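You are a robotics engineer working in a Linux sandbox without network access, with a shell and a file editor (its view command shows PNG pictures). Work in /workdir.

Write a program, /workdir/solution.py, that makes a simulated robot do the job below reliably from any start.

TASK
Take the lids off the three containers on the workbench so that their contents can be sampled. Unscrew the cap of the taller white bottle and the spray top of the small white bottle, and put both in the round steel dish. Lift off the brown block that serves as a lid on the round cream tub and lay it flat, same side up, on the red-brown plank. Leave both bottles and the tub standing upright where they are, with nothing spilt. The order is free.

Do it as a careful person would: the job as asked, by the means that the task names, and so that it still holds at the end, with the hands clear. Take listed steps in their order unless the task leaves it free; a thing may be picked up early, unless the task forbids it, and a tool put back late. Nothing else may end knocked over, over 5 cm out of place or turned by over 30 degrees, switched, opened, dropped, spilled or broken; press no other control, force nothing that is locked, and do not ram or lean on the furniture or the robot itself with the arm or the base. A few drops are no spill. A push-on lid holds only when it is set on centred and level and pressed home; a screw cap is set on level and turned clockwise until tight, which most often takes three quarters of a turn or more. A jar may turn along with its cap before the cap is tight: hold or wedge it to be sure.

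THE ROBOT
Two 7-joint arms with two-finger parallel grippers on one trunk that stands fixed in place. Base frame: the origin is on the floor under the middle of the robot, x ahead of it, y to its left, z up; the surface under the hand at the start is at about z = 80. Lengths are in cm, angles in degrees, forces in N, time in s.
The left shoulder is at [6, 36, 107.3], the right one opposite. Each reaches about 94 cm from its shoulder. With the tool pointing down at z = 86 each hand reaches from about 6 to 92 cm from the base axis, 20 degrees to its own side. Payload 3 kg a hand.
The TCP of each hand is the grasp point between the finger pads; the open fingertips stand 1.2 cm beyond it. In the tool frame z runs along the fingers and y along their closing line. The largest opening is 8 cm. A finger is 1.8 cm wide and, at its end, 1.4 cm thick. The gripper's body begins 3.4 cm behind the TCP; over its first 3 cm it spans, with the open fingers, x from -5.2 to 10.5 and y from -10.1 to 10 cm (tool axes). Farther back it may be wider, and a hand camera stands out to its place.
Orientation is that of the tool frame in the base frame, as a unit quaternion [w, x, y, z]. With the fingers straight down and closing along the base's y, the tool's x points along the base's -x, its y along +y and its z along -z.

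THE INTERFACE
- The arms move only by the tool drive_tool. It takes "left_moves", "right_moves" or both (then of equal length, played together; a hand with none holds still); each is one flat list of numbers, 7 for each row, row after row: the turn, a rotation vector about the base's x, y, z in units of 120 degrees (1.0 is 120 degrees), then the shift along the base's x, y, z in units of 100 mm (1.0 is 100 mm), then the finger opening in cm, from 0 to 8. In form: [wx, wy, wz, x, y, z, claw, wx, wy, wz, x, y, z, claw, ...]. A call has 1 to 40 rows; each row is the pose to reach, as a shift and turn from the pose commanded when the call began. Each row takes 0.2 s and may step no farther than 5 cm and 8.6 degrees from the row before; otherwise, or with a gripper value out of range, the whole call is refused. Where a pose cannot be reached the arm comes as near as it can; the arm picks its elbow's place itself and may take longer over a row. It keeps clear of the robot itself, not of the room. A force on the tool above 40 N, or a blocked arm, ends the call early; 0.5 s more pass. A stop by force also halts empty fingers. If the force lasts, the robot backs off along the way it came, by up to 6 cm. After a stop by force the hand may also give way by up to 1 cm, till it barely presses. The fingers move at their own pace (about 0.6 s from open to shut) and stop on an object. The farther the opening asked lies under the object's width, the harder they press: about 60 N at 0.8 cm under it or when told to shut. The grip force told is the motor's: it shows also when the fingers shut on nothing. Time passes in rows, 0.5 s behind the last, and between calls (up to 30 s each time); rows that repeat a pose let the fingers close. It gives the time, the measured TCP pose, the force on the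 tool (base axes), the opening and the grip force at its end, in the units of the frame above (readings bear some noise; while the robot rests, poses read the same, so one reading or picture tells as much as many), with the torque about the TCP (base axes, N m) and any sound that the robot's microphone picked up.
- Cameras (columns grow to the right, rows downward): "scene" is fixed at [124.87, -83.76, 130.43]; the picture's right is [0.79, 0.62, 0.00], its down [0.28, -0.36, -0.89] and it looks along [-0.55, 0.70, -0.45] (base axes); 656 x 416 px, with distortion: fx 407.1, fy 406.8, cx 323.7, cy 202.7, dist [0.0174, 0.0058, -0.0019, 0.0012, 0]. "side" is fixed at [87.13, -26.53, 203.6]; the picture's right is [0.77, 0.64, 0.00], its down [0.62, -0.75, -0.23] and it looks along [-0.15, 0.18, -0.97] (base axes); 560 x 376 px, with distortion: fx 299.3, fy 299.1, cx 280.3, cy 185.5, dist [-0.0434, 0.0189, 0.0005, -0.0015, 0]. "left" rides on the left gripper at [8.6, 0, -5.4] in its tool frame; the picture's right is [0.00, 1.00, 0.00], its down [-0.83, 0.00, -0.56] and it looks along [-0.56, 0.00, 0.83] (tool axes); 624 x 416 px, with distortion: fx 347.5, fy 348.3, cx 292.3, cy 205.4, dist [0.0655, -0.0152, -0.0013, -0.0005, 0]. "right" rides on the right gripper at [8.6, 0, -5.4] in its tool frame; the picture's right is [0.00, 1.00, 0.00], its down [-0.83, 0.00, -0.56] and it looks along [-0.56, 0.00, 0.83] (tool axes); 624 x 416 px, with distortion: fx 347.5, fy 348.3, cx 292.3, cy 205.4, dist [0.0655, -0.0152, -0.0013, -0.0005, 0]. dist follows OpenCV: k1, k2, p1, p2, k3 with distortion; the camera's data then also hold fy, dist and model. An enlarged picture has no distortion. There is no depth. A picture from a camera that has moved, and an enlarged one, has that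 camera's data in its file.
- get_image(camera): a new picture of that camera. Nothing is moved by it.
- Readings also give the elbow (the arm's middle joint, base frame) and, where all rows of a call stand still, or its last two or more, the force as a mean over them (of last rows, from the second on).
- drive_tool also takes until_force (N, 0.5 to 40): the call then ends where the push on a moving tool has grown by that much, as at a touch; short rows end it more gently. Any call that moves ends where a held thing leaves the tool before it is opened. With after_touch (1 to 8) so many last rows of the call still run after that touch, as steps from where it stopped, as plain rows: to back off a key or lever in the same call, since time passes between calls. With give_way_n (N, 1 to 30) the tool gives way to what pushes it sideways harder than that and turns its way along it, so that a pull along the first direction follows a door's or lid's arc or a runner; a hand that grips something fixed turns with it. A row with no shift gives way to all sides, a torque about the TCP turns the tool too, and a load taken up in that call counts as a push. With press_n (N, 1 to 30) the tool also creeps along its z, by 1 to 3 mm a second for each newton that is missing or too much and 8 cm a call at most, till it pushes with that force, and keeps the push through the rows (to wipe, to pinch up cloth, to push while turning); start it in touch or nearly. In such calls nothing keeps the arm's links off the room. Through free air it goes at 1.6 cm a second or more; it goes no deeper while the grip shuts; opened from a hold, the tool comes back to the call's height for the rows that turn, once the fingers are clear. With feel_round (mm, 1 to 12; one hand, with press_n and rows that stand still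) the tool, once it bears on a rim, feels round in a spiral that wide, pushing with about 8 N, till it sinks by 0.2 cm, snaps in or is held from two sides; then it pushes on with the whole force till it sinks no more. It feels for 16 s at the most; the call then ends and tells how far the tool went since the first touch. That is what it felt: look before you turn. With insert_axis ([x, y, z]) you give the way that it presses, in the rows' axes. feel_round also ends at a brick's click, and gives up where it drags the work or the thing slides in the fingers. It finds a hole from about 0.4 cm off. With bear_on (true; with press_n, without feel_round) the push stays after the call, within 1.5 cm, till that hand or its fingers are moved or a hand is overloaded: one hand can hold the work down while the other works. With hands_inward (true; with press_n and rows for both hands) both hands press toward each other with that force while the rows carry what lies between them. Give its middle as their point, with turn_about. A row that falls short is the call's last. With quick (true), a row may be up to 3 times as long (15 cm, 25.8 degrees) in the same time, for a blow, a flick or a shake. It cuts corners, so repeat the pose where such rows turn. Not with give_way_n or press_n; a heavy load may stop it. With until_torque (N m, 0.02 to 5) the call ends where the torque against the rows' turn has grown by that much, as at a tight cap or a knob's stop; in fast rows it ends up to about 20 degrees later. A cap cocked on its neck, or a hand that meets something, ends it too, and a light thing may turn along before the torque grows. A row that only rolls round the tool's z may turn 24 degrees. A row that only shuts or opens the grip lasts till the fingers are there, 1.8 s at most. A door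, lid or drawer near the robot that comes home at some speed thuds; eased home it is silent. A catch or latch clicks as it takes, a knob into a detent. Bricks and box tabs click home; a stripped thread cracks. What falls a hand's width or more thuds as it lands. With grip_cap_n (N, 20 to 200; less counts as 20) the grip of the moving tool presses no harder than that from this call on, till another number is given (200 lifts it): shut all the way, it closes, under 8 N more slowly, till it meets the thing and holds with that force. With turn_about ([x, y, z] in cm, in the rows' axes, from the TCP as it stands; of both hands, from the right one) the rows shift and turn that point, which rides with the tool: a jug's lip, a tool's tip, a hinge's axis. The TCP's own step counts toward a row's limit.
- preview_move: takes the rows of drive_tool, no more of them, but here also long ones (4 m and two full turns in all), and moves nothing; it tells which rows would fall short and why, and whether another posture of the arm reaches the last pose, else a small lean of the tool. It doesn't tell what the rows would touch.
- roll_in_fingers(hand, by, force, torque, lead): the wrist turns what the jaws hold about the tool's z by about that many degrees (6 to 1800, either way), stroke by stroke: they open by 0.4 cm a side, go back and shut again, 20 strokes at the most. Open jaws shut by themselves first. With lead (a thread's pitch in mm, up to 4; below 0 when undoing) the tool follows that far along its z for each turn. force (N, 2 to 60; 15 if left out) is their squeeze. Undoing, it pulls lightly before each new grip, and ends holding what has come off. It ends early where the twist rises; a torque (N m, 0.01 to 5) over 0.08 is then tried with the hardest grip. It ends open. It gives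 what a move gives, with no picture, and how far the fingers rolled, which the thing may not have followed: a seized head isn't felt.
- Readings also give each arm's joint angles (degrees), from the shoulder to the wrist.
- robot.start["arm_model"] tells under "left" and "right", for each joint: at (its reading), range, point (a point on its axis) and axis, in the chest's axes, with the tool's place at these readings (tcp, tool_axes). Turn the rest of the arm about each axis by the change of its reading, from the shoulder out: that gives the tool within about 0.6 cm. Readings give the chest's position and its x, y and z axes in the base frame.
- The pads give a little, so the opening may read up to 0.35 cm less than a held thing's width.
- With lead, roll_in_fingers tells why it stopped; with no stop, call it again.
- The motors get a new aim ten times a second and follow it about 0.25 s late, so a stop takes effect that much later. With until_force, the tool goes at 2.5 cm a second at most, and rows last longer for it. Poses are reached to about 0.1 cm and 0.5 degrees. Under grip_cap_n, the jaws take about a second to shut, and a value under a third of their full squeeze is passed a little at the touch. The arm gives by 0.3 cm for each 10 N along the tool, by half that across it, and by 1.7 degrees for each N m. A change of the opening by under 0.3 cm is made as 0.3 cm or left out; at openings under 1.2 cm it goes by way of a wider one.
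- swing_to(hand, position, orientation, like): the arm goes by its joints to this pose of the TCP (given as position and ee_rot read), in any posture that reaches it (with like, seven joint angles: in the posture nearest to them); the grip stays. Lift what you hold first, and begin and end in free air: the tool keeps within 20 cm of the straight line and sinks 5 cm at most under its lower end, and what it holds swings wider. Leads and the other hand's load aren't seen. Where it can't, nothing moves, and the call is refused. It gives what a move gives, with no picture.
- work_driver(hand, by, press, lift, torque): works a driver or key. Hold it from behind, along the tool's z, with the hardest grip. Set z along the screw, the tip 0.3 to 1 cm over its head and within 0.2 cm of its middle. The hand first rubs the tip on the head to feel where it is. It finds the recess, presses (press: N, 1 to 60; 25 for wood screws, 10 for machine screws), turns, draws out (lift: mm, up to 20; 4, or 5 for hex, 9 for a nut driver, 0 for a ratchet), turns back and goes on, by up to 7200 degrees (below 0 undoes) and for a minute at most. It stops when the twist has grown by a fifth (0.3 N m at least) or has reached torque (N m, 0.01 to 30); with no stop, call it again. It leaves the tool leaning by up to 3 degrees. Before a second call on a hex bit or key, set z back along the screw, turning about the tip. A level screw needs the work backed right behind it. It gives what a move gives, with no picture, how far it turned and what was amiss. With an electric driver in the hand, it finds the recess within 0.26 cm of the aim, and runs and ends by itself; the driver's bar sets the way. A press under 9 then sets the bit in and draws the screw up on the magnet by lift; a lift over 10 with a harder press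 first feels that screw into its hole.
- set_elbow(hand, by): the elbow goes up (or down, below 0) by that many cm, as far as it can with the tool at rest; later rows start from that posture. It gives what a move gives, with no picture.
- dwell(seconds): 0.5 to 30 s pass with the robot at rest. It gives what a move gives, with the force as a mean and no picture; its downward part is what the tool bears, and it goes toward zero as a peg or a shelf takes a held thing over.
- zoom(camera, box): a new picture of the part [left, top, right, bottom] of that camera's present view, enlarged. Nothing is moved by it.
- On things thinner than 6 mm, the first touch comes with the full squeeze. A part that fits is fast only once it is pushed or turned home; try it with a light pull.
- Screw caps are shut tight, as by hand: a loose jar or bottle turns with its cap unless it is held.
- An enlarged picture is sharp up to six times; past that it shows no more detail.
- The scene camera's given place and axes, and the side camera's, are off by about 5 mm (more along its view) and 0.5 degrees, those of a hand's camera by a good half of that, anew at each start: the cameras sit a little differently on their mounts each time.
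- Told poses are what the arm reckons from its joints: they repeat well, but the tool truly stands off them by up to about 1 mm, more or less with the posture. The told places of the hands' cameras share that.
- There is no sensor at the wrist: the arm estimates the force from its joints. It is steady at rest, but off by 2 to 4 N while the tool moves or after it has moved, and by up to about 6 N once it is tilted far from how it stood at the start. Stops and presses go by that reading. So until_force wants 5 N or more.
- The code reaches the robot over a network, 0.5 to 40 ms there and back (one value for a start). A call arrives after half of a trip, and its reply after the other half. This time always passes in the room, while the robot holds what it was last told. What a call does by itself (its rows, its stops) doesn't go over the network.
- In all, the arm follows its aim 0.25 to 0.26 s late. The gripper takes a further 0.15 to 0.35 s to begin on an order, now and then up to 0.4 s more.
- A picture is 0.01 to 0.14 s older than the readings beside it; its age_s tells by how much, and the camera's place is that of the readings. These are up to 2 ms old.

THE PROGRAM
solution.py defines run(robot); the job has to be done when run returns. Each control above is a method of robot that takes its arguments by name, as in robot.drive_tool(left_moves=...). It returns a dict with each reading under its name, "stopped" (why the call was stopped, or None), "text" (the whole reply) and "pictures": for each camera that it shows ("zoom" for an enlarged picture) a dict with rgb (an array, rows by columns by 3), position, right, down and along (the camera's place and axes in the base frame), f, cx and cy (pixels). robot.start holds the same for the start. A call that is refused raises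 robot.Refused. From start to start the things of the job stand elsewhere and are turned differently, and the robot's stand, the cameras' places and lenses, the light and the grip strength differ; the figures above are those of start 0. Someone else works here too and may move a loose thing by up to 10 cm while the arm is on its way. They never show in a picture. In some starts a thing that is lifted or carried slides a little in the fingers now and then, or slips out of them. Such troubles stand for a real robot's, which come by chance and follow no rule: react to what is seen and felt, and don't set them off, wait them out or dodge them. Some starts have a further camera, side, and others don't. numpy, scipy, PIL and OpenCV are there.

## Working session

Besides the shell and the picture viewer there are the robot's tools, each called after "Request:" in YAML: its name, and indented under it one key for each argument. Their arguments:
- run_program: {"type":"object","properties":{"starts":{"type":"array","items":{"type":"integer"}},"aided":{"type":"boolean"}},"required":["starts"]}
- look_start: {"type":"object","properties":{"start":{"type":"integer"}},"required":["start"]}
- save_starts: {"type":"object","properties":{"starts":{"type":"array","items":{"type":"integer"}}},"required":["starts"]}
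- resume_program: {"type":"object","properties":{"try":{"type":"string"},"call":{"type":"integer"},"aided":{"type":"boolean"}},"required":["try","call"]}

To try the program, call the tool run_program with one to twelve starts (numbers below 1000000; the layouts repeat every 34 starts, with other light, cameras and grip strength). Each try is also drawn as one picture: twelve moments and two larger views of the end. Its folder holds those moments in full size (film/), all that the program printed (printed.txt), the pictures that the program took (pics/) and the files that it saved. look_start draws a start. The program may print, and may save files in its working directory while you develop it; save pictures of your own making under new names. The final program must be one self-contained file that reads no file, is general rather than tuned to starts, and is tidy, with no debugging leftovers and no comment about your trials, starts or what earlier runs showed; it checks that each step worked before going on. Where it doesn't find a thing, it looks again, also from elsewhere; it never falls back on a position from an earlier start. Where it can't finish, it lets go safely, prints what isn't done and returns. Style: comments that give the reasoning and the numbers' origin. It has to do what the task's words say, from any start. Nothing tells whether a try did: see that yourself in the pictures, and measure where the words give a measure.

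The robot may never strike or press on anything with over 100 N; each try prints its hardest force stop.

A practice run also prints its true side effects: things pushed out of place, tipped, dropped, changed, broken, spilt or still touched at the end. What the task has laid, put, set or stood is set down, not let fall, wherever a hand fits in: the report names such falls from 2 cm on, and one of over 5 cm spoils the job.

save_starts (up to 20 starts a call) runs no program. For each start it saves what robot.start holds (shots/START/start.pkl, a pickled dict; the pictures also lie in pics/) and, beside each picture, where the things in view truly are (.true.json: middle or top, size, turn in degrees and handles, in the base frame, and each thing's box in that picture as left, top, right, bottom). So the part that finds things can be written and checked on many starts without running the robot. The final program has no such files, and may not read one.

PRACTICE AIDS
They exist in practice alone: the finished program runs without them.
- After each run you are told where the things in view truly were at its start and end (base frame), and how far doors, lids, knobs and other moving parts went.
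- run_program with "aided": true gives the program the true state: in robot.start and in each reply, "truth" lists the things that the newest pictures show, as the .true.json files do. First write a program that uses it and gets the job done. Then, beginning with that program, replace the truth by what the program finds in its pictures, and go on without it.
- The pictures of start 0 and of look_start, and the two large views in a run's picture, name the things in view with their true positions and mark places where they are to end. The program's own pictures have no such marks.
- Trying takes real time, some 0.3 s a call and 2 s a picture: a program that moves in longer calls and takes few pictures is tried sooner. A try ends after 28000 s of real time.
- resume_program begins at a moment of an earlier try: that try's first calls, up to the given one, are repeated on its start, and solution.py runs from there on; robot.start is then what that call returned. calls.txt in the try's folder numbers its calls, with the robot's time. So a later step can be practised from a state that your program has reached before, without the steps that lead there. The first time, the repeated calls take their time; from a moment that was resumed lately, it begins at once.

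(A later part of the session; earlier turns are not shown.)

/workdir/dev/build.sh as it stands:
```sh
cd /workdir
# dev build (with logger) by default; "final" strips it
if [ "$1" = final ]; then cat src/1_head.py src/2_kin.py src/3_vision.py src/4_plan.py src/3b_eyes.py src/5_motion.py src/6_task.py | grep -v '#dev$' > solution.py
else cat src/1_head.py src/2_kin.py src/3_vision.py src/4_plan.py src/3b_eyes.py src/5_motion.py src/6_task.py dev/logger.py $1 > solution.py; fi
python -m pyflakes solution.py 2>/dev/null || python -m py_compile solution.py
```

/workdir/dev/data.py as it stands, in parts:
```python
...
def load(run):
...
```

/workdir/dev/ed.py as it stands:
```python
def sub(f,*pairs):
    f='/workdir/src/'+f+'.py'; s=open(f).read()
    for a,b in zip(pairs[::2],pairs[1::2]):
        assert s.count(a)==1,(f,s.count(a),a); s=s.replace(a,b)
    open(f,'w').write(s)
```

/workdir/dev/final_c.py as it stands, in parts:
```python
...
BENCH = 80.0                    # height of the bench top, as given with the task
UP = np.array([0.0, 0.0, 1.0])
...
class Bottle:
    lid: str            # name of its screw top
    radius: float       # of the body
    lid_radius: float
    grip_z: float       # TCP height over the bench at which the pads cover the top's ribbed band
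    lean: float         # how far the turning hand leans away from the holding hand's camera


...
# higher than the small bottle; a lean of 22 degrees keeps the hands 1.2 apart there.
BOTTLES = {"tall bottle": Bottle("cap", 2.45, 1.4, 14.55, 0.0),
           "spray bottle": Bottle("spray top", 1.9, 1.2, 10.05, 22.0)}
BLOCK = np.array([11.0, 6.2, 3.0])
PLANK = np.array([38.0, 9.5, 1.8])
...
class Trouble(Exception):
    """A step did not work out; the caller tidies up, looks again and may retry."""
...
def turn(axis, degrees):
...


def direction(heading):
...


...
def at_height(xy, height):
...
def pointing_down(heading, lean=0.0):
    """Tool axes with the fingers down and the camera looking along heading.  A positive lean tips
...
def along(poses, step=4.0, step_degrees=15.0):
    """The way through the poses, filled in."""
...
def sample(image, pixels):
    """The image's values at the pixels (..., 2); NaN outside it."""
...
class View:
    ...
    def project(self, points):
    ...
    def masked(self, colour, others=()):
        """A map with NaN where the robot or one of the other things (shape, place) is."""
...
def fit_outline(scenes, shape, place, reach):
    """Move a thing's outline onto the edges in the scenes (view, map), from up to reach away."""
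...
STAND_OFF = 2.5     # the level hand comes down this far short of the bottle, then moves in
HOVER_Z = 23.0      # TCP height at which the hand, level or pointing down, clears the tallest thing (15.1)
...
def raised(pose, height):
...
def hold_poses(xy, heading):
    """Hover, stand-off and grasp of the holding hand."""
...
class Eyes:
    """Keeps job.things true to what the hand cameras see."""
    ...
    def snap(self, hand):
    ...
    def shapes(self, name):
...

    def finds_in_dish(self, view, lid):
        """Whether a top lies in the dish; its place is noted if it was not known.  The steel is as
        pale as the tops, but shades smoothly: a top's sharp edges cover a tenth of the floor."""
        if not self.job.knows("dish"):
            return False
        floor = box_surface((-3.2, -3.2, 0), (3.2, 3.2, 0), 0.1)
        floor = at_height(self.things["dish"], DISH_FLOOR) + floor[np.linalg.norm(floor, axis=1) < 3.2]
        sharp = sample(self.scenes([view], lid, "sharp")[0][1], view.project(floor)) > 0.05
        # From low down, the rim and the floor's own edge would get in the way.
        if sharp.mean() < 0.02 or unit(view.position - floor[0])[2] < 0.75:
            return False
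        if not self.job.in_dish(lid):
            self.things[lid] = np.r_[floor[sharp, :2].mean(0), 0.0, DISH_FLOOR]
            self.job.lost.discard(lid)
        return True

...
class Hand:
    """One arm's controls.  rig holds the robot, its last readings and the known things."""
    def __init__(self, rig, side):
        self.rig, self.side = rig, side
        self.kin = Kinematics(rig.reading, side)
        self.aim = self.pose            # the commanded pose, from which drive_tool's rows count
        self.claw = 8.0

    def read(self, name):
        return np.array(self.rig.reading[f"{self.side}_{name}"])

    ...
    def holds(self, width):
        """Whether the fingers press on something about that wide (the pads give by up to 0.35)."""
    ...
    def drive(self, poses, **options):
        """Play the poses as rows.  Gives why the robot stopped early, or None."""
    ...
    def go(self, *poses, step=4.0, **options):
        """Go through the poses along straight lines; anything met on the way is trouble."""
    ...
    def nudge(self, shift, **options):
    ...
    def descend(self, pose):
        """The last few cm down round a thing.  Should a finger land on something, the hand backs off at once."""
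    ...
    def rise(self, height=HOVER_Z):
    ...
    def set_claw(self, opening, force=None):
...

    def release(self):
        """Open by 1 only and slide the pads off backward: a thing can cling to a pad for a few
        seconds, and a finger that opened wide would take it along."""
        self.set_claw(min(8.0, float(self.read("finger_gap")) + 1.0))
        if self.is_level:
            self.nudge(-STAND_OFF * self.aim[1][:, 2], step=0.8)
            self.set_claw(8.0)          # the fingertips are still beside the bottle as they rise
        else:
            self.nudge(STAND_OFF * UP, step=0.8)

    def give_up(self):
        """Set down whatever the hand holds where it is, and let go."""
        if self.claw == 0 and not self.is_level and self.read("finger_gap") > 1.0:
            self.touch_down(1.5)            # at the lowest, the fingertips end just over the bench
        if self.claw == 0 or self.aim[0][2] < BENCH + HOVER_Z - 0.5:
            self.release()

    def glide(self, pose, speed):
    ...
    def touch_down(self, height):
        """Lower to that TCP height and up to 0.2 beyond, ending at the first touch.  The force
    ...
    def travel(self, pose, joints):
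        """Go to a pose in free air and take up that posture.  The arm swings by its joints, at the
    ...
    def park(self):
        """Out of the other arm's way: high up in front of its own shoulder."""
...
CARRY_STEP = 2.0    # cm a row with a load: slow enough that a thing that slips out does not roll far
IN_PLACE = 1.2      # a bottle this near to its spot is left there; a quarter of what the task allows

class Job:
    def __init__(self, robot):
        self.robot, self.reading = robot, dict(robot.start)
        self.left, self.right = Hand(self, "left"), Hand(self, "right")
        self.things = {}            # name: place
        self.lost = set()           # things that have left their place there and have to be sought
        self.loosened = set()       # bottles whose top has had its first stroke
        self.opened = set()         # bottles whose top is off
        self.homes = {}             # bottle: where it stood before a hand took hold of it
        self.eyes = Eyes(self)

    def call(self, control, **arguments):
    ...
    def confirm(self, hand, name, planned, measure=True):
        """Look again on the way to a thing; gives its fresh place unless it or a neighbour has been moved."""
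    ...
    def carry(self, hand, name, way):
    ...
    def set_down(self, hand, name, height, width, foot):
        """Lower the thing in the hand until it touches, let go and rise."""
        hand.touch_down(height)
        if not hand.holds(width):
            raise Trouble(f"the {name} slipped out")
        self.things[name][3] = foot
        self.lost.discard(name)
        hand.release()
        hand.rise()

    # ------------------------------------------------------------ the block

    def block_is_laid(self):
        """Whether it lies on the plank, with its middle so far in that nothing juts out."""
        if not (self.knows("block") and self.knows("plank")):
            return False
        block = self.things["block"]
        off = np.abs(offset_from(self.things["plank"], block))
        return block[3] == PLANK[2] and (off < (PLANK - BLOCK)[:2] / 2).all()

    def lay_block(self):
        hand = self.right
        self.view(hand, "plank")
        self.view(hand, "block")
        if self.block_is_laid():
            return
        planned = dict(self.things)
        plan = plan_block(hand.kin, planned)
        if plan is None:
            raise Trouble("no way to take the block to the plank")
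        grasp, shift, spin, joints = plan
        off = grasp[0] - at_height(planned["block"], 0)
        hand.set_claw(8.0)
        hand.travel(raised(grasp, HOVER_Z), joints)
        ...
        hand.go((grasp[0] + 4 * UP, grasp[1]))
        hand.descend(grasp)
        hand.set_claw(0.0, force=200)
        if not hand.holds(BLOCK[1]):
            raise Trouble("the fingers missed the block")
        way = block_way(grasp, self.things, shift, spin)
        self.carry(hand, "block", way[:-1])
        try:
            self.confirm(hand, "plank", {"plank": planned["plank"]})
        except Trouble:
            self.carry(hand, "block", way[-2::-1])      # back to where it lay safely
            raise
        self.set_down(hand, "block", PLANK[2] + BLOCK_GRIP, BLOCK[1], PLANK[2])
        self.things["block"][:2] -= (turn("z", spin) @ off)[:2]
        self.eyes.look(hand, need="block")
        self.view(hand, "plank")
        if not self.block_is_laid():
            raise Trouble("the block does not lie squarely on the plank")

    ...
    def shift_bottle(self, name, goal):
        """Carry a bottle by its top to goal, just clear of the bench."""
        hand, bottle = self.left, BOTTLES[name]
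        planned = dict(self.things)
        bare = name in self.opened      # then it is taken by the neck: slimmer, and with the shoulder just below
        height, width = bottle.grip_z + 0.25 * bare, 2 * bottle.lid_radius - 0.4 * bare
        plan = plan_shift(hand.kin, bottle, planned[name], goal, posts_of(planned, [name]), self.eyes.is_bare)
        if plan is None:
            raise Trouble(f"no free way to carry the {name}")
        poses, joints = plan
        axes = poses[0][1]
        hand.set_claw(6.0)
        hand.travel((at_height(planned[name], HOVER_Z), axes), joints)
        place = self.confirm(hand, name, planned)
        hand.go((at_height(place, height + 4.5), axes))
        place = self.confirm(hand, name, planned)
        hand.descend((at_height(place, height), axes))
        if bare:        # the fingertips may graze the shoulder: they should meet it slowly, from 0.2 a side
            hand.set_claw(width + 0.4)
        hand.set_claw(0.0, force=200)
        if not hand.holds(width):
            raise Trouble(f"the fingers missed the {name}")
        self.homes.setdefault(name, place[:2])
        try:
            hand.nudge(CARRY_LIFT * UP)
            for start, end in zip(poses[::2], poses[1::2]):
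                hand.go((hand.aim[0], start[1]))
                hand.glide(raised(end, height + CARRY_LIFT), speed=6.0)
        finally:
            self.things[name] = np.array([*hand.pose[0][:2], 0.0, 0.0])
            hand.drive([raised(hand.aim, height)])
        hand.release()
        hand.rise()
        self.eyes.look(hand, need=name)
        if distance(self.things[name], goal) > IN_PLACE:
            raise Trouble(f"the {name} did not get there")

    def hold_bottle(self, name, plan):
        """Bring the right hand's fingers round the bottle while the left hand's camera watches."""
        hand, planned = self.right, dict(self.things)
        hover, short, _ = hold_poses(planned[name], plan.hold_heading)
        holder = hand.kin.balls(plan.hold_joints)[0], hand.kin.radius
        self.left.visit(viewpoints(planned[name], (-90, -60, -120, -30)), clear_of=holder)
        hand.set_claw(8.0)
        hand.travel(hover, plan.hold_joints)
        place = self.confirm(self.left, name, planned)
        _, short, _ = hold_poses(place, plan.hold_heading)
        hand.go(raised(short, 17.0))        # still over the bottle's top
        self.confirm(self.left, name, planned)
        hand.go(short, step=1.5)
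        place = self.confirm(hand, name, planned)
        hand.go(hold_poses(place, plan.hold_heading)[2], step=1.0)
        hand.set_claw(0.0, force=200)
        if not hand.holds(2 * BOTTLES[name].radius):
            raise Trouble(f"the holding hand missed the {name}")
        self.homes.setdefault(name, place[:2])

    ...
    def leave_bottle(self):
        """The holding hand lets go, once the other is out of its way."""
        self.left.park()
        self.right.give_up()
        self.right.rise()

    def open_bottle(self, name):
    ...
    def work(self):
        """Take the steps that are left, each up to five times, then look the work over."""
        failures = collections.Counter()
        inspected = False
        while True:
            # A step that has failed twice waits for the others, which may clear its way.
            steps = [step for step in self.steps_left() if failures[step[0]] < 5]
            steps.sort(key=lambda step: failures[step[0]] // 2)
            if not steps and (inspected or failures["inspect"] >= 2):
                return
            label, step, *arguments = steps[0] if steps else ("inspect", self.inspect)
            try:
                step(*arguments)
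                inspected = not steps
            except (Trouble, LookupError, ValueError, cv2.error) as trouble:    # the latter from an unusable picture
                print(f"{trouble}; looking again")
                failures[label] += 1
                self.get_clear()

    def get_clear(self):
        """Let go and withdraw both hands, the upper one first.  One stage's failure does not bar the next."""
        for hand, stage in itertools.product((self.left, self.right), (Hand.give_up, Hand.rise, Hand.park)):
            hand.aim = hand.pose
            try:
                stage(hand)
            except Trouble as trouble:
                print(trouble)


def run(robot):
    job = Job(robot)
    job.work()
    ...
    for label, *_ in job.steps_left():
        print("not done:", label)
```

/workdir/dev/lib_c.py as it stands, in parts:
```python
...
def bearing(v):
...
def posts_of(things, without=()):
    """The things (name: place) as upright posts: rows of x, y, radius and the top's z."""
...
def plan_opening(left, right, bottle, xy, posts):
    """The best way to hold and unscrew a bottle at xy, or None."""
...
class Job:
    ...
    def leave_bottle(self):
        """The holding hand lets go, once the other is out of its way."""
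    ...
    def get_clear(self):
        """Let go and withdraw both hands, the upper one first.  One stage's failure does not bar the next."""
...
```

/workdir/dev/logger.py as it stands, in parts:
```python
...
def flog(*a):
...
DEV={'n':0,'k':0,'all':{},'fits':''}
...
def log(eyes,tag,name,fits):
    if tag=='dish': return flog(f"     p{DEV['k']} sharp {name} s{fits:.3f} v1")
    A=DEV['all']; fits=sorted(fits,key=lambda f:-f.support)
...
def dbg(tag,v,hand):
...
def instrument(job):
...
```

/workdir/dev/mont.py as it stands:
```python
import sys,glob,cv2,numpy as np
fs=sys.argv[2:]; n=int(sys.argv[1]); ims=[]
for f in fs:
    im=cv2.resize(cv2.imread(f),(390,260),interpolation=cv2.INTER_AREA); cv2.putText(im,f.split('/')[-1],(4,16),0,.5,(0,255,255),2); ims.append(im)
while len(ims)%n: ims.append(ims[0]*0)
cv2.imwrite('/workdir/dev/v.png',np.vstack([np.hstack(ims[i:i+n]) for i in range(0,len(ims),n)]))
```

View /workdir/dev/v.png

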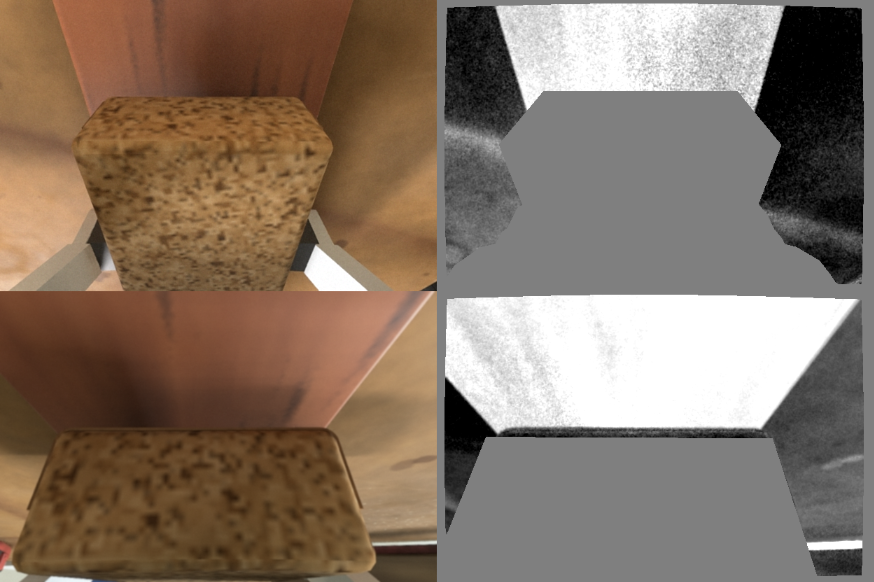

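```bash
cd /workdir && cp -r src dev/src_c && cat > /tmp/e1.py <<'E'
import sys; sys.path.insert(0,'/workdir/dev')
from ed import sub
sub('1_head',
"""    lean: float         # how far the turning hand""",
"""    neck_z: float       # the same for the bare neck, which is slimmer and has the shoulder just below
    lean: float         # how far the turning hand""",
"""Bottle("cap", 2.45, 1.4, 14.55, 0.0)""","""Bottle("cap", 2.45, 1.4, 14.55, 14.8, 0.0)""",
"""Bottle("spray top", 1.9, 1.2, 10.05, 22.0)""","""Bottle("spray top", 1.9, 1.2, 10.05, 10.65, 22.0)""")

sub('3b_eyes',
'''    def finds_in_dish(self, view, lid):''',
'''    def shows_plank(self, hand):
        """Whether the plank still lies under the block in the hand.  From so near, too little of its
        outline shows for a fit; but of nine lines along its top, one at most may lack its colour."""
        view, place = self.snap(hand), self.things["plank"]
        x, y = np.meshgrid(*(np.linspace(1 - size / 2, size / 2 - 1, n) for size, n in zip(PLANK, (80, 9))))
        lines = at_height(place, PLANK[2]) + np.stack([x, y, 0 * x], -1) @ turn("z", place[2]).T
        red = sample(self.scenes([view], "plank", "red")[0][1], view.project(lines))
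        log(self, "value", "plank lines", (red > 0.5).sum(1) / np.maximum(1, np.isfinite(red).sum(1)))  #dev
        return np.sum((red > 0.5).sum(1) < np.isfinite(red).sum(1) / 3) <= 1

    def came_along(self, hand, grasp):
        """Whether the hand's bottle has followed it most of the way from the pose grasp."""
        view, shift = self.snap(hand), hand.aim[0] - grasp[0]
        scenes, shape = [(view, view.masked("pale"))], self.shapes(hand.bottle)[0]
        fits = [fit_outline(scenes, shape, np.insert(at_height(grasp[0], 0) - BENCH * UP + share * shift, 2, 0), 0.8)
                for share in (0, 1)]
        best = max(fits, key=lambda fit: fit.support)
        log(self, "value", "cling " + hand.side + " " + hand.bottle, np.ravel([(f.support, f.seen, (at_height(f.place, f.place[3]) - at_height(grasp[0], 0)) @ shift / (shift @ shift)) for f in fits]))  #dev
        return (at_height(best.place, best.place[3]) - at_height(grasp[0], 0)) @ shift > 0.6 * shift @ shift

    def finds_in_dish(self, view, lid):''')

sub('5_motion',
"""        self.claw = 8.0

    def read""","""        self.claw = 8.0
        self.bottle = None              # the bottle that the fingers were shut on, until they are rid of it

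    def read""",
'''    def release(self):
        """Open by 1 only and slide the pads off backward: a thing can cling to a pad for a few
        seconds, and a finger that opened wide would take it along."""
        self.set_claw(min(8.0, float(self.read("finger_gap")) + 1.0))
        if self.is_level:
            self.nudge(-STAND_OFF * self.aim[1][:, 2], step=0.8)
            self.set_claw(8.0)          # the fingertips are still beside the bottle as they rise
        else:
            self.nudge(STAND_OFF * UP, step=0.8)

    def give_up(self):
        """Set down whatever the hand holds where it is, and let go."""
        if self.claw == 0 and not self.is_level and self.read("finger_gap") > 1.0:
            self.touch_down(1.5)            # at the lowest, the fingertips end just over the bench
        if self.claw == 0 or self.aim[0][2] < BENCH + HOVER_Z - 0.5:
            self.release()
''','''    def slide_off(self):
        """Open by 1 only and slide the pads off backward: a thing can cling to a pad, and a finger
        that opened wide would take it along."""
        self.set_claw(min(8.0, float(self.read("finger_gap")) + 1.0))
        self.nudge(STAND_OFF * (-self.aim[1][:, 2] if self.is_level else UP), step=0.8)
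''')

sub('6_task',
"""IN_PLACE = 1.2 ""","""GENTLE = 30         # grip on a bottle's bare wall where no torque is needed: pads sink into it and may cling
IN_PLACE = 1.2 """,
'''        self.lost.discard(name)
        hand.release()
        hand.rise()
''','''        self.lost.discard(name)
        self.let_go(hand)
        hand.rise()

    def let_go(self, hand):
        """Take the fingers off what they hold.  A bottle that comes along is put back and let go anew."""
        grasp = hand.aim
        for _ in range(3):
            hand.slide_off()
            if not (hand.bottle and self.eyes.came_along(hand, grasp)):
                hand.bottle = None
                if hand.is_level:
                    hand.set_claw(8.0)      # the fingertips are still beside the bottle as they rise
                return
            hand.go(grasp, step=0.8)
            hand.set_claw(0.0, force=20)    # this centres it again
            if hand.is_level:
                self.peel_off_holder()
        raise Trouble(f"the {hand.bottle} clings to the {hand.side} hand")

    def give_up(self, hand):
        """Set down whatever the hand holds where it is, and let go."""
        if hand.claw == 0 and not hand.is_level and hand.read("finger_gap") > 1.0:
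            hand.touch_down(1.5)            # at the lowest, the fingertips end just over the bench
        if hand.claw == 0 or hand.aim[0][2] < BENCH + HOVER_Z - 0.5:
            self.let_go(hand)
''',
'''        try:
            self.confirm(hand, "plank", {"plank": planned["plank"]})
        except Trouble:
            self.carry(hand, "block", way[-2::-1])      # back to where it lay safely
            raise
''','''        if not self.eyes.shows_plank(hand):
            self.carry(hand, "block", way[-2::-1])      # back to where it lay safely
            raise Trouble("the plank has been moved")
''',
'''        bare = name in self.opened      # then it is taken by the neck: slimmer, and with the shoulder just below
        height, width = bottle.grip_z + 0.25 * bare, 2 * bottle.lid_radius - 0.4 * bare
''','''        bare = name in self.opened
        height, width = bottle.neck_z if bare else bottle.grip_z, 2 * bottle.lid_radius - 0.4 * bare
''',
'''        if bare:        # the fingertips may graze the shoulder: they should meet it slowly, from 0.2 a side
            hand.set_claw(width + 0.4)
        hand.set_claw(0.0, force=200)
        if not hand.holds(width):
            raise Trouble(f"the fingers missed the {name}")
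        self.homes.setdefault(name, place[:2])
''','''        hand.set_claw(0.0, force=GENTLE if bare else 200)
        if not hand.holds(width):
            raise Trouble(f"the fingers missed the {name}")
        hand.bottle = name
        self.homes.setdefault(name, place[:2])
''',
'''            hand.drive([raised(hand.aim, height)])
        hand.release()
''','''            hand.drive([raised(hand.aim, height)])
        self.let_go(hand)
''',
'''        self.confirm(self.left, name, planned)
        hand.go(short, step=1.5)
        place = self.confirm(hand, name, planned)
        hand.go(hold_poses(place, plan.hold_heading)[2], step=1.0)
        hand.set_claw(0.0, force=200)
        if not hand.holds(2 * BOTTLES[name].radius):
            raise Trouble(f"the holding hand missed the {name}")
        self.homes.setdefault(name, place[:2])
''','''        from_above = self.confirm(self.left, name, planned)[:2]
        hand.go(short, step=1.5)
        # The hand's own camera tells left from right well, but depth only half as well as the other one.
        place, ahead = self.confirm(hand, name, planned)[:2], direction(plan.hold_heading)[:2]
        place = place + ahead * ((from_above - place) @ ahead)
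        hand.go(hold_poses(place, plan.hold_heading)[2], step=1.0)
        hand.set_claw(0.0, force=20)        # jaws that meet the thin wall at speed sink into it and may cling
        hand.set_claw(0.0, force=200)
        if not hand.holds(2 * BOTTLES[name].radius):
            raise Trouble(f"the holding hand missed the {name}")
        hand.bottle, self.opening = name, plan
        self.homes.setdefault(name, place)
''',
"""        self.eyes = Eyes(self)
""","""        self.opening = None         # how the hands work on the bottle that is being held
        self.eyes = Eyes(self)
""",
'''        self.right.give_up()
        self.right.rise()
''','''        self.give_up(self.right)
        self.right.rise()

    def peel_off_holder(self):
        """The left hand keeps the bottle upright while the holding pad that clings to it is pulled
        away, which takes about 25.  Both close along that pull, so that the bottle cannot swing."""
        left, right, plan = self.left, self.right, self.opening
        name, grasp = right.bottle, right.aim
        top = at_height(grasp[0], BOTTLES[name].neck_z if name in self.opened else BOTTLES[name].grip_z)
        facing = plan.hold_heading + 180 * round((plan.turn_heading - plan.hold_heading) / 180)
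        axes = pointing_down(facing, plan.turn_lean)
        left.set_claw(2 * BOTTLES[name].lid_radius + 1.8)
        left.travel(raised((top, pointing_down(plan.turn_heading, plan.turn_lean)), HOVER_Z), plan.turn_joints)
        left.go((top + 4.5 * UP, axes))
        left.descend((top, axes))
        for force in (20, 200):
            left.set_claw(0.0, force)
        left.bottle = name
        right.set_claw(8.0)
        for _ in range(5):
            pull = right.read("contact_force") @ grasp[1][:, 1]
            dbg("peel", pull, right)  #dev
            if abs(pull) < 6:               # within what the reading wanders
                break
            right.drive([(right.aim[0] - 0.5 * np.sign(pull) * grasp[1][:, 1], grasp[1])])
        right.drive([grasp])
        self.let_go(left)
        left.park()
''',
'''        """Take the steps that are left, each up to five times, then look the work over."""
        failures = collections.Counter()
        inspected = False
        while True:
''','''        """Take the steps that are left, each up to five times, then look the work over.  With a
        bottle stuck to a hand, nothing more can be done safely."""
        failures = collections.Counter()
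        inspected = False
        while not (self.left.bottle or self.right.bottle):
''',
'''        """Let go and withdraw both hands, the upper one first.  One stage's failure does not bar the next."""
        for hand, stage in itertools.product((self.left, self.right), (Hand.give_up, Hand.rise, Hand.park)):
            hand.aim = hand.pose
            try:
                stage(hand)
''','''        """Let go and withdraw both hands, the upper one first.  One stage's failure does not bar the
        next, but a hand never leaves with a bottle on it."""
        for hand, stage in itertools.product((self.left, self.right), (self.give_up, Hand.rise, Hand.park)):
            hand.aim = hand.pose
            try:
                if stage == self.give_up or not hand.bottle:
                    stage(hand)
''',
'''        print("not done:", label)''','''        print("not done:", label)
    for hand in (job.left, job.right):
        if hand.bottle:
            print(f"not done: the {hand.side} hand is not clear of the {hand.bottle}")''')
E
python /tmp/e1.py && python - <<'E'
s=open('/workdir/dev/logger.py').read()
s=s.replace("    if tag=='dish':","    if tag=='value': return flog(f\"     p{DEV['k']} VALUE {name}\",np.round(fits,2))\n    if tag=='dish':")
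open('/workdir/dev/logger.py','w').write(s)
E
grep -n "release\|give_up" src/*; sh dev/build.sh; cp dev/final_c.py solution.py; cat dev/inj_lift.py
```

```text
src/6_task.py:100:    def give_up(self, hand):
src/6_task.py:305:        self.give_up(self.right)
src/6_task.py:459:        for hand, stage in itertools.product((self.left, self.right), (self.give_up, Hand.rise, Hand.park)):
src/6_task.py:462:                if stage == self.give_up or not hand.bottle:

_co=Job.comes_off; _n=collections.Counter()
def comes_off(self,bottle):
    _n[bottle.lid]+=1; hand=self.left
    if _n[bottle.lid]!=2: return _co(self,bottle)
    hand.drive([(hand.aim[0]+0.7*UP,hand.aim[1])])
    s=hand.drive(between(hand.aim, raised(hand.aim, bottle.grip_z + 2.5), 0.5, 8.0), until_force=10)
    flog('FORCED LIFT',bool(s),self.right.pose[0],self.right.aim[0]); return not s
Job.comes_off=comes_off
_ra=Hand.regain_aim
def regain_aim(self):
    a=self.pose[0]-self.aim[0]; _ra(self); flog('      regain',a.round(2),(self.pose[0]-self.aim[0]).round(2))
Hand.regain_aim=regain_aim
```

```bash
cd /workdir && cat > /tmp/e2.py <<'E'
import sys; sys.path.insert(0,'/workdir/dev')
from ed import sub
sub('3b_eyes',
'''        fits = [fit_outline(scenes, shape, np.insert(at_height(grasp[0], 0) - BENCH * UP + share * shift, 2, 0), 0.8)
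                for share in (0, 1)]
''','''        fits = [fit_outline(scenes, shape, [*tcp[:2], 0.0, tcp[2] - grasp[0][2]], 0.8)
                for tcp in (grasp[0], hand.aim[0])]
''',
'''        return (at_height(best.place, best.place[3]) - at_height(grasp[0], 0)) @ shift > 0.6 * shift @ shift
''','''        followed = np.r_[best.place[:2] - grasp[0][:2], best.place[3]]
        return best.support > 0.5 and followed @ shift > 0.6 * shift @ shift
''')
E
python /tmp/e2.py && cat > dev/exp_cl.py <<'E'


def run(robot):
    job=Job(robot); instrument(job); L,R=job.left,job.right; R.claw=0.0; name='spray bottle'
    job.things.update({'tall bottle':np.array([76.9,13.3,0,0]),'tub':np.array([73,-10,0,0.]),'dish':np.array([59.8,32,0,0]),name:np.array([65.7,9.3,0,0])})
    job.opened.update(BOTTLES); R.bottle=name
    plan=plan_opening(L.kin,R.kin,BOTTLES[name],job.things[name][:2],posts_of(job.things,[name]))
    flog(plan.hold_heading,bearing(R.aim[1][:,2]),plan.turn_heading,plan.turn_lean,R.aim[0])
    try: job.leave_bottle()
    except Trouble as t: print(t)
    job.get_clear(); print(L.bottle,R.bottle)
E
cat > dev/inj_cling.py <<'E'

_so=Hand.slide_off; _done=collections.Counter()
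def slide_off(self):
    key=(self.side,self.bottle,self.bottle in self.rig.opened); _done[key]+=1
    if self.bottle and _done[key]==1:
        flog('FAKE CLING',key); return self.nudge(STAND_OFF * (-self.aim[1][:, 2] if self.is_level else UP), step=0.8)
    _so(self)
Hand.slide_off=slide_off
E
sh dev/build.sh dev/exp_cl.py
```

```text
(no output)
```

Request:
resume_program:
  try: "053_start1067"
  call: 266
  aided: true

```text
start 1067: the program crashed; ended at 374 s after 5 calls; force stops 0; side effects: spray bottle is still touched; picture: runs/070_start1067/film.png
truly, at the start (base frame, cm): refill bottle middle [76.8, 13.2, 87.4], turned -84.0 degrees; steel parts dish middle [59.8, 32.0, 81.9], turned -1.0 degrees; small spray bottle middle [69.1, 7.5, 85.1], turned 12.0 degrees; sanding block middle [73.0, -10.0, 90.0], turned 90.0 degrees; hardwood plank middle [89.2, -24.0, 80.9], turned 3.0 degrees; bottle cap middle [76.8, 13.2, 94.3], turned -84.0 degrees; spray button middle [69.1, 7.5, 91.5], slid to -0.0 (shut 0.0, open 0.4); sprayer collar middle [69.1, 7.5, 89.8], turned 12.0 degrees; screw tub middle [73.0, -10.0, 84.3], turned 90.0 degrees
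truly, at the end (base frame, cm): refill bottle middle [76.9, 13.3, 87.4], turned -85.0 degrees; steel parts dish middle [59.8, 32.0, 81.9], turned -1.0 degrees; small spray bottle middle [65.7, 9.4, 85.1], turned 12.0 degrees; sanding block middle [72.7, -10.0, 90.0], turned 90.0 degrees; hardwood plank middle [89.2, -24.0, 80.9], turned 3.0 degrees; screw tub middle [73.0, -10.0, 84.3], turned 90.0 degrees; spray button middle [58.5, 31.0, 82.8], slid to -0.0 (shut 0.0, open 0.4); sprayer collar middle [58.5, 31.0, 81.1], turned -46.0 degrees; bottle cap middle [60.6, 32.6, 81.2], turned 159.0 degrees; edge band strip middle [107.0, 6.9, 80.6], turned 128.0 degrees; sanding pad middle [107.2, 15.1, 81.7], turned 90.0 degrees
truly, parts that move: spray button slides from 0 (shut) to 4 (open) mm: -0 at the start, -0 to -0 on the way, -0 at the end; battery release button slides from 0 (shut) to 4 (open) mm: -0 at the start, -0 to -0 on the way, -0 at the end
Traceback (most recent call last):
  File "solution.py", line 1769, in run
    try: job.leave_bottle()
         ~~~~~~~~~~~~~~~~^^
  File "solution.py", line 1545, in leave_bottle
    self.give_up(self.right)
    ~~~~~~~~~~~~^^^^^^^^^^^^
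  File "solution.py", line 1345, in give_up
    self.let_go(hand)
    ~~~~~~~~~~~^^^^^^
  File "solution.py", line 1337, in let_go
    self.peel_off_holder()
    ~~~~~~~~~~~~~~~~~~~~^^
  File "solution.py", line 1554, in peel_off_holder
    facing = plan.hold_heading + 180 * round((plan.turn_heading - plan.hold_heading) / 180)
             ^^^^^^^^^^^^^^^^^
AttributeError: 'NoneType' object has no attribute 'hold_heading'
```

```bash
cd /workdir && cp dev/final_c.py solution.py; d=$(ls -d runs/*_start1067 | tail -1); cat $d/log.txt; python dev/mont.py 3 $(ls $d/pics/*.png | tail -3)
```

```text
-10 0.0 -25 22.0 [66.24  9.16 85.96]
JUMP call 1 let_go/slide_off/set_claw/drive spray bottle  0.5 [65.7, 9.4, 85.1] [65.7, 8.9, 85.1] 0
JUMP call 2 slide_off/nudge/go/drive spray bottle  2.6 [65.7, 8.9, 85.1] [63.1, 8.9, 85.1] 0
     p1 VALUE cling right spray bottle [0.17 0.73 0.12 1.   0.27 1.18]
JUMP call 4 give_up/let_go/go/drive spray bottle  2.6 [63.1, 8.9, 85.1] [65.7, 8.9, 85.1] 0
JUMP call 5 give_up/let_go/set_claw/drive spray bottle held 0.5 [65.7, 8.9, 85.1] [65.7, 9.4, 85.1] 0
```

View /workdir/dev/v.png

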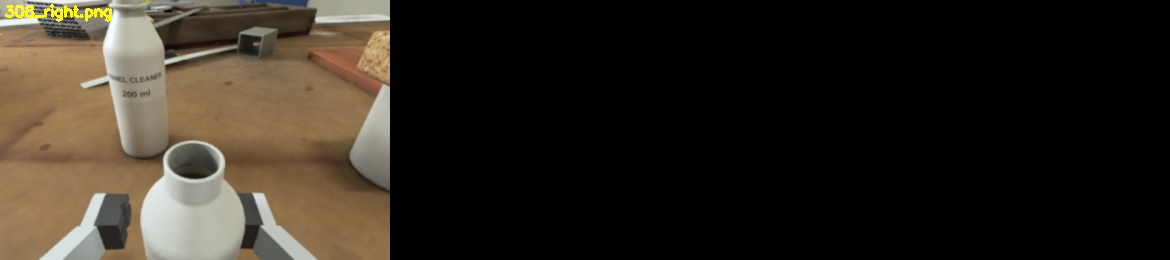

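```bash
cd /workdir && sed -i 's/^    flog(plan.hold_heading.*/    plan.turn_heading+=0-plan.hold_heading; plan.hold_heading=0; job.opening=plan/' dev/exp_cl.py && sh dev/build.sh dev/exp_cl.py
```

```text
(no output)
```

Request:
resume_program:
  try: "053_start1067"
  call: 266
  aided: true

```text
start 1067: the program ran to its end; ended at 408 s after 33 calls; force stops 0; side effects: none; picture: runs/071_start1067/film.png
truly, at the start (base frame, cm): refill bottle middle [76.8, 13.2, 87.4], turned -84.0 degrees; steel parts dish middle [59.8, 32.0, 81.9], turned -1.0 degrees; small spray bottle middle [69.1, 7.5, 85.1], turned 12.0 degrees; sanding block middle [73.0, -10.0, 90.0], turned 90.0 degrees; hardwood plank middle [89.2, -24.0, 80.9], turned 3.0 degrees; bottle cap middle [76.8, 13.2, 94.3], turned -84.0 degrees; spray button middle [69.1, 7.5, 91.5], slid to -0.0 (shut 0.0, open 0.4); sprayer collar middle [69.1, 7.5, 89.8], turned 12.0 degrees; screw tub middle [73.0, -10.0, 84.3], turned 90.0 degrees
truly, at the end (base frame, cm): refill bottle middle [76.9, 13.3, 87.4], turned -85.0 degrees; steel parts dish middle [59.8, 32.0, 81.9], turned -1.0 degrees; small spray bottle middle [65.6, 8.2, 85.1], turned 12.0 degrees; sanding block middle [72.7, -10.0, 90.0], turned 90.0 degrees; hardwood plank middle [89.2, -24.0, 80.9], turned 3.0 degrees; spray button middle [58.5, 31.0, 82.8], slid to -0.0 (shut 0.0, open 0.4); sprayer collar middle [58.5, 31.0, 81.1], turned -46.0 degrees; bottle cap middle [60.6, 32.6, 81.2], turned 159.0 degrees
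truly, parts that move: spray button slides from 0 (shut) to 4 (open) mm: -0 at the start, -0 to -0 on the way, -0 at the end
None None
```

```bash
cd /workdir && cp dev/final_c.py solution.py; d=$(ls -d runs/*_start1067 | tail -1); cat $d/log.txt; python dev/mont.py 3 $(ls $d/pics/*.png | tail -3)
```

```text
JUMP call 1 let_go/slide_off/set_claw/drive spray bottle  0.5 [65.7, 9.4, 85.1] [65.7, 8.9, 85.1] 0
JUMP call 2 slide_off/nudge/go/drive spray bottle  2.6 [65.7, 8.9, 85.1] [63.1, 8.9, 85.1] 0
     p1 VALUE cling right spray bottle [0.16 0.72 0.13 1.   0.25 1.18]
JUMP call 4 give_up/let_go/go/drive spray bottle  2.5 [63.1, 8.9, 85.1] [65.6, 8.8, 85.1] 0
JUMP call 5 give_up/let_go/set_claw/drive spray bottle held 0.5 [65.6, 8.8, 85.1] [65.6, 9.3, 85.1] 0
      peel -15.0 [ 0.2 15.  -1.8] 0.13 7.85
      peel -20.1 [ 0.3 20.1 -2.1] -0.03 7.83
      peel -21.8 [ 0.4 21.8 -0.3] -0.06 7.8
      peel -0.7 [-1.4  0.7 -2. ] 0.02 8.01
     p2 VALUE cling left spray bottle [0.78 0.31 0.   0.32 0.54 1.  ]
     p3 VALUE cling right spray bottle [0.99 0.82 0.23 0.32 0.6  0.85]
```

View /workdir/dev/v.png

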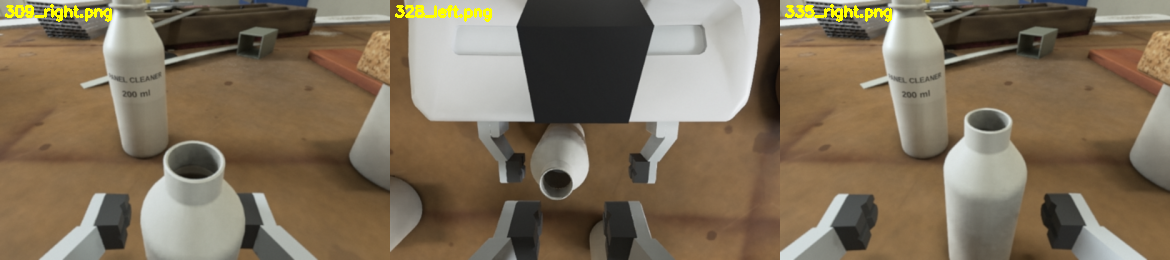

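```bash
cd /workdir && python - <<'E'
import glob,pickle,numpy as np
for run in sorted(glob.glob('runs/0[23][0-9]_start*')):
    s=set()
    for f in sorted(glob.glob(run+'/v0*.pkl'))[9:]:
        d=pickle.load(open(f,'rb'))
        if 'shift_bottle/confirm' in d.get('tag',''):
            p=np.array(d['left_position'][:2]); s.add(min(('tall bottle','spray bottle'),key=lambda k:np.linalg.norm(d['things'][k][:2]-p)))
    if s: print(run[5:],sorted(s),end='; ')
E
sh dev/build.sh dev/inj_cling.py
```

```text
020_start13 ['spray bottle', 'tall bottle']; 021_start20 ['spray bottle']; 021_start22 ['tall bottle']; 021_start23 ['spray bottle']; 021_start24 ['tall bottle']; 022_start25 ['spray bottle']; 023_start29 ['spray bottle']; 023_start30 ['spray bottle']; 025_start31 ['spray bottle']; 026_start32 ['spray bottle']; 027_start32 ['spray bottle']; 029_start30 ['spray bottle']; 030_start30 ['spray bottle']; 031_start21 ['spray bottle']; 034_start1027 ['tall bottle']; 036_start1027 ['tall bottle']; 039_start1033 ['spray bottle', 'tall bottle']; 
```

Request:
run_program:
  starts: [1067,1033,1085]
  aided: true

```text
start 1067: the program ran to its end; ended at 432 s after 335 calls; force stops 0; side effects: none; picture: runs/072_start1067/film.png
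truly, at the start (base frame, cm): refill bottle middle [76.8, 13.2, 87.4], turned -84.0 degrees; steel parts dish middle [59.8, 32.0, 81.9], turned -1.0 degrees; small spray bottle middle [69.1, 7.5, 85.1], turned 12.0 degrees; sanding block middle [73.0, -10.0, 90.0], turned 90.0 degrees; hardwood plank middle [89.2, -24.0, 80.9], turned 3.0 degrees; bottle cap middle [76.8, 13.2, 94.3], turned -84.0 degrees; spray button middle [69.1, 7.5, 91.5], slid to -0.0 (shut 0.0, open 0.4); sprayer collar middle [69.1, 7.5, 89.8], turned 12.0 degrees; screw tub middle [73.0, -10.0, 84.3], turned 90.0 degrees
truly, at the end (base frame, cm): refill bottle middle [76.8, 13.3, 87.4], turned -85.0 degrees; steel parts dish middle [59.8, 32.0, 81.9], turned -1.0 degrees; small spray bottle middle [69.1, 7.5, 85.1], turned 14.0 degrees; sanding block middle [89.0, -23.5, 83.3], turned 4.0 degrees; hardwood plank middle [89.2, -24.0, 80.9], turned 3.0 degrees; spray button middle [58.6, 31.5, 82.8], slid to -0.0 (shut 0.0, open 0.4); sprayer collar middle [58.6, 31.5, 81.1], turned -56.0 degrees; bottle cap middle [60.5, 33.3, 81.2], turned -173.0 degrees
truly, parts that move: spray button slides from 0 (shut) to 4 (open) mm: -0 at the start, -0 to -0 on the way, -0 at the end; battery release button slides from 0 (shut) to 4 (open) mm: -0 at the start, -0 to -0 on the way, -0 at the end

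start 1033: the program ran to its end; ended at 439 s after 341 calls; force stops 0; side effects: none; picture: runs/072_start1033/film.png
truly, at the start (base frame, cm): refill bottle middle [76.8, 13.2, 87.4], turned -84.0 degrees; steel parts dish middle [59.8, 32.0, 81.9], turned -1.0 degrees; small spray bottle middle [69.1, 7.5, 85.1], turned 12.0 degrees; sanding block middle [73.0, -10.0, 90.0], turned 90.0 degrees; hardwood plank middle [89.2, -24.0, 80.9], turned 3.0 degrees; spray button middle [69.1, 7.5, 91.5], slid to -0.0 (shut 0.0, open 0.4); sprayer collar middle [69.1, 7.5, 89.8], turned 12.0 degrees; bottle cap middle [76.8, 13.2, 94.3], turned -84.0 degrees; screw tub middle [73.0, -10.0, 84.3], turned 90.0 degrees
truly, at the end (base frame, cm): refill bottle middle [76.8, 13.2, 87.4], turned -83.0 degrees; steel parts dish middle [59.8, 32.0, 81.9], turned -1.0 degrees; small spray bottle middle [69.3, 7.6, 85.1], turned 15.0 degrees; sanding block middle [89.1, -24.1, 83.3], turned 2.0 degrees; hardwood plank middle [89.2, -24.0, 80.9], turned 3.0 degrees; spray button middle [59.1, 31.4, 82.8], slid to -0.0 (shut 0.0, open 0.4); bottle cap middle [59.8, 33.9, 81.2], turned -143.0 degrees; sprayer collar middle [59.1, 31.4, 81.1], turned -15.0 degrees
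truly, parts that move: spray button slides from 0 (shut) to 4 (open) mm: -0 at the start, -0 to -0 on the way, -0 at the end

start 1085: the program ran to its end; ended at 411 s after 311 calls; force stops 0; side effects: none; picture: runs/072_start1085/film.png
truly, at the start (base frame, cm): refill bottle middle [60.3, 27.4, 87.4], turned 5.0 degrees; steel parts dish middle [75.1, 44.3, 81.9], turned -86.0 degrees; small spray bottle middle [81.3, 13.4, 85.1], turned 27.0 degrees; sanding block middle [78.0, -5.0, 90.0], turned 90.0 degrees; hardwood plank middle [81.3, -37.5, 80.9], turned 85.0 degrees; bottle cap middle [60.3, 27.4, 94.3], turned 5.0 degrees; spray button middle [81.3, 13.4, 91.5], slid to -0.0 (shut 0.0, open 0.4); sprayer collar middle [81.3, 13.4, 89.8], turned 27.0 degrees; screw tub middle [78.0, -5.0, 84.3], turned 90.0 degrees
truly, at the end (base frame, cm): refill bottle middle [60.3, 27.5, 87.4], turned 5.0 degrees; steel parts dish middle [75.1, 44.3, 81.9], turned -86.0 degrees; small spray bottle middle [81.3, 13.4, 85.1], turned 28.0 degrees; sanding block middle [81.4, -37.6, 83.3], turned 85.0 degrees; hardwood plank middle [81.3, -37.5, 80.9], turned 85.0 degrees
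truly, parts that move: spray button slides from 0 (shut) to 4 (open) mm: -0 at the start, -0 to -0 on the way, -0 at the end
```

```bash
cd /workdir && cp dev/final_c.py solution.py; for d in runs/072_*; do echo == $d; grep -h "VALUE\|FAKE\|STOP\|peel\|STEP" $d/log.txt | cut -c1-150; done
```

```text
== runs/072_start1033
STEP the bench has not been looked over call 0 t 0.0
STEP the block is not on the plank call 24 t 22.4
     p13 VALUE plank lines [1. 1. 1. 1. 1. 1. 1. 1. 1.]
STEP the tall bottle is still shut call 50 t 60.7
FAKE CLING ('left', 'tall bottle', False)
     p20 VALUE cling left tall bottle [0.57 0.92 0.   0.99 0.79 1.  ]
     p21 VALUE cling left tall bottle [1.   0.99 0.   0.55 0.87 1.  ]
FAKE CLING ('right', 'tall bottle', True)
     p29 VALUE cling right tall bottle [0.35 0.43 0.41 0.78 0.31 1.01]
      peel 2.28 [ 2.9 -1.8 -0.5] 0.27 8.01
FAKE CLING ('left', 'tall bottle', True)
     p30 VALUE cling left tall bottle [0.18 0.3  0.   1.   0.28 1.  ]
     p31 VALUE cling left tall bottle [1.   0.33 0.   0.18 0.34 1.  ]
     p32 VALUE cling right tall bottle [0.94 0.75 0.09 0.94 0.75 0.1 ]
STEP the tall bottle is not back in its place call 152 t 199.8
     p36 VALUE cling left tall bottle [1.   1.   0.   0.53 0.87 1.  ]
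STEP the spray bottle is still shut call 175 t 229.3
FAKE CLING ('left', 'spray bottle', False)
     p42 VALUE cling left spray bottle [0.49 0.83 0.   1.   0.6  1.  ]
     p43 VALUE cling left spray bottle [1.   1.   0.   0.57 0.69 1.  ]
   STOP call 231 work/open_bottle/unscrew/drive stopped in row 3 (left hand): the torque grew by the amount asked; the commanded pose is now the measu
FAKE CLING ('right', 'spray bottle', True)
     p51 VALUE cling right spray bottle [0.23 0.43 0.15 1.   0.24 1.01]
      peel 1.39 [ 3.9 -2.1 -4.4] 0.08 7.98
FAKE CLING ('left', 'spray bottle', True)
     p52 VALUE cling left spray bottle [0.75 0.28 0.   0.95 0.37 1.  ]
     p53 VALUE cling left spray bottle [1.   0.36 0.   0.66 0.38 1.  ]
     p54 VALUE cling right spray bottle [0.95 0.87 0.   0.39 0.73 0.57]
STEP the spray bottle is not back in its place call 296 t 390.2
     p58 VALUE cling left spray bottle [0.99 1.   0.   0.54 0.84 1.  ]
STEP inspect call 319 t 418.2
== runs/072_start1067
STEP the bench has not been looked over call 0 t 0.0
STEP the block is not on the plank call 24 t 22.6
     p13 VALUE plank lines [0.88 0.9  0.9  0.9  0.9  0.9  0.9  0.9  0.9 ]
STEP the tall bottle is still shut call 50 t 62.0
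FAKE CLING ('left', 'tall bottle', False)
     p20 VALUE cling left tall bottle [0.58 0.91 0.   1.   0.76 1.  ]
     p21 VALUE cling left tall bottle [0.93 0.99 0.   0.56 0.83 1.  ]
FAKE CLING ('right', 'tall bottle', True)
     p29 VALUE cling right tall bottle [0.46 0.39 0.51 0.86 0.34 0.79]
      peel -0.61 [-2.4  0.2 -1.2] -0.09 8.01
FAKE CLING ('left', 'tall bottle', True)
     p30 VALUE cling left tall bottle [0.15 0.31 0.   0.94 0.28 1.  ]
     p31 VALUE cling left tall bottle [1.   0.34 0.   0.14 0.33 1.  ]
     p32 VALUE cling right tall bottle [ 0.97  0.75 -0.17  0.96  0.75 -0.16]
STEP the tall bottle is not back in its place call 152 t 202.5
     p36 VALUE cling left tall bottle [1.   1.   0.   0.52 0.87 1.  ]
STEP the spray bottle is still shut call 175 t 231.5
FAKE CLING ('left', 'spray bottle', False)
     p42 VALUE cling left spray bottle [0.49 0.83 0.   1.   0.6  1.  ]
     p43 VALUE cling left spray bottle [0.99 0.99 0.   0.59 0.64 1.  ]
FAKE CLING ('right', 'spray bottle', True)
     p51 VALUE cling right spray bottle [0.17 0.48 0.05 1.   0.28 0.74]
      peel -0.08 [-2.4  0.5 -1.7] 0.06 7.98
FAKE CLING ('left', 'spray bottle', True)
     p52 VALUE cling left spray bottle [0.65 0.16 0.   0.93 0.25 1.  ]
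     p53 VALUE cling left spray bottle [1.   0.34 0.   0.58 0.32 1.  ]
     p54 VALUE cling right spray bottle [ 0.9   0.87 -0.16  0.33  0.62  0.68]
STEP the spray bottle is not back in its place call 290 t 384.4
     p58 VALUE cling left spray bottle [0.89 1.   0.   0.56 0.8  1.  ]
STEP inspect call 313 t 411.1
== runs/072_start1085
STEP the bench has not been looked over call 0 t 0.0
STEP the block is not on the plank call 24 t 23.1
     p13 VALUE plank lines [1. 1. 1. 1. 1. 1. 1. 1. 1.]
STEP the tall bottle is still shut call 50 t 60.8
FAKE CLING ('right', 'tall bottle', True)
     p24 VALUE cling right tall bottle [0.22 0.46 0.52 0.61 0.34 0.98]
      peel 1.92 [ 2.   0.3 -0.2] -0.09 8.0
FAKE CLING ('left', 'tall bottle', True)
     p25 VALUE cling left tall bottle [0.68 0.6  0.   1.   0.47 1.  ]
     p26 VALUE cling left tall bottle [1.   0.59 0.   0.76 0.48 1.  ]
     p27 VALUE cling right tall bottle [ 0.86  0.78 -0.01  0.86  0.78  0.01]
STEP the tall bottle is not back in its place call 131 t 175.4
STEP the spray bottle is still shut call 137 t 182.7
FAKE CLING ('left', 'spray bottle', False)
     p33 VALUE cling left spray bottle [0.41 0.88 0.   0.92 0.62 1.  ]
     p34 VALUE cling left spray bottle [0.9  0.98 0.   0.48 0.75 1.  ]
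FAKE CLING ('right', 'spray bottle', True)
     p42 VALUE cling right spray bottle [0.3  0.44 0.16 1.   0.25 0.99]
      peel 3.66 [ 5.2  0.5 -0.8] 0.01 7.97
FAKE CLING ('left', 'spray bottle', True)
     p43 VALUE cling left spray bottle [0.8  0.31 0.   0.95 0.4  1.  ]
     p44 VALUE cling left spray bottle [1.   0.44 0.   0.66 0.44 1.  ]
     p45 VALUE cling right spray bottle [0.91 0.9  0.06 0.97 0.88 0.06]
STEP the spray bottle is not back in its place call 264 t 356.9
     p49 VALUE cling left spray bottle [0.87 1.   0.   0.57 0.79 1.  ]
STEP inspect call 288 t 384.6
```

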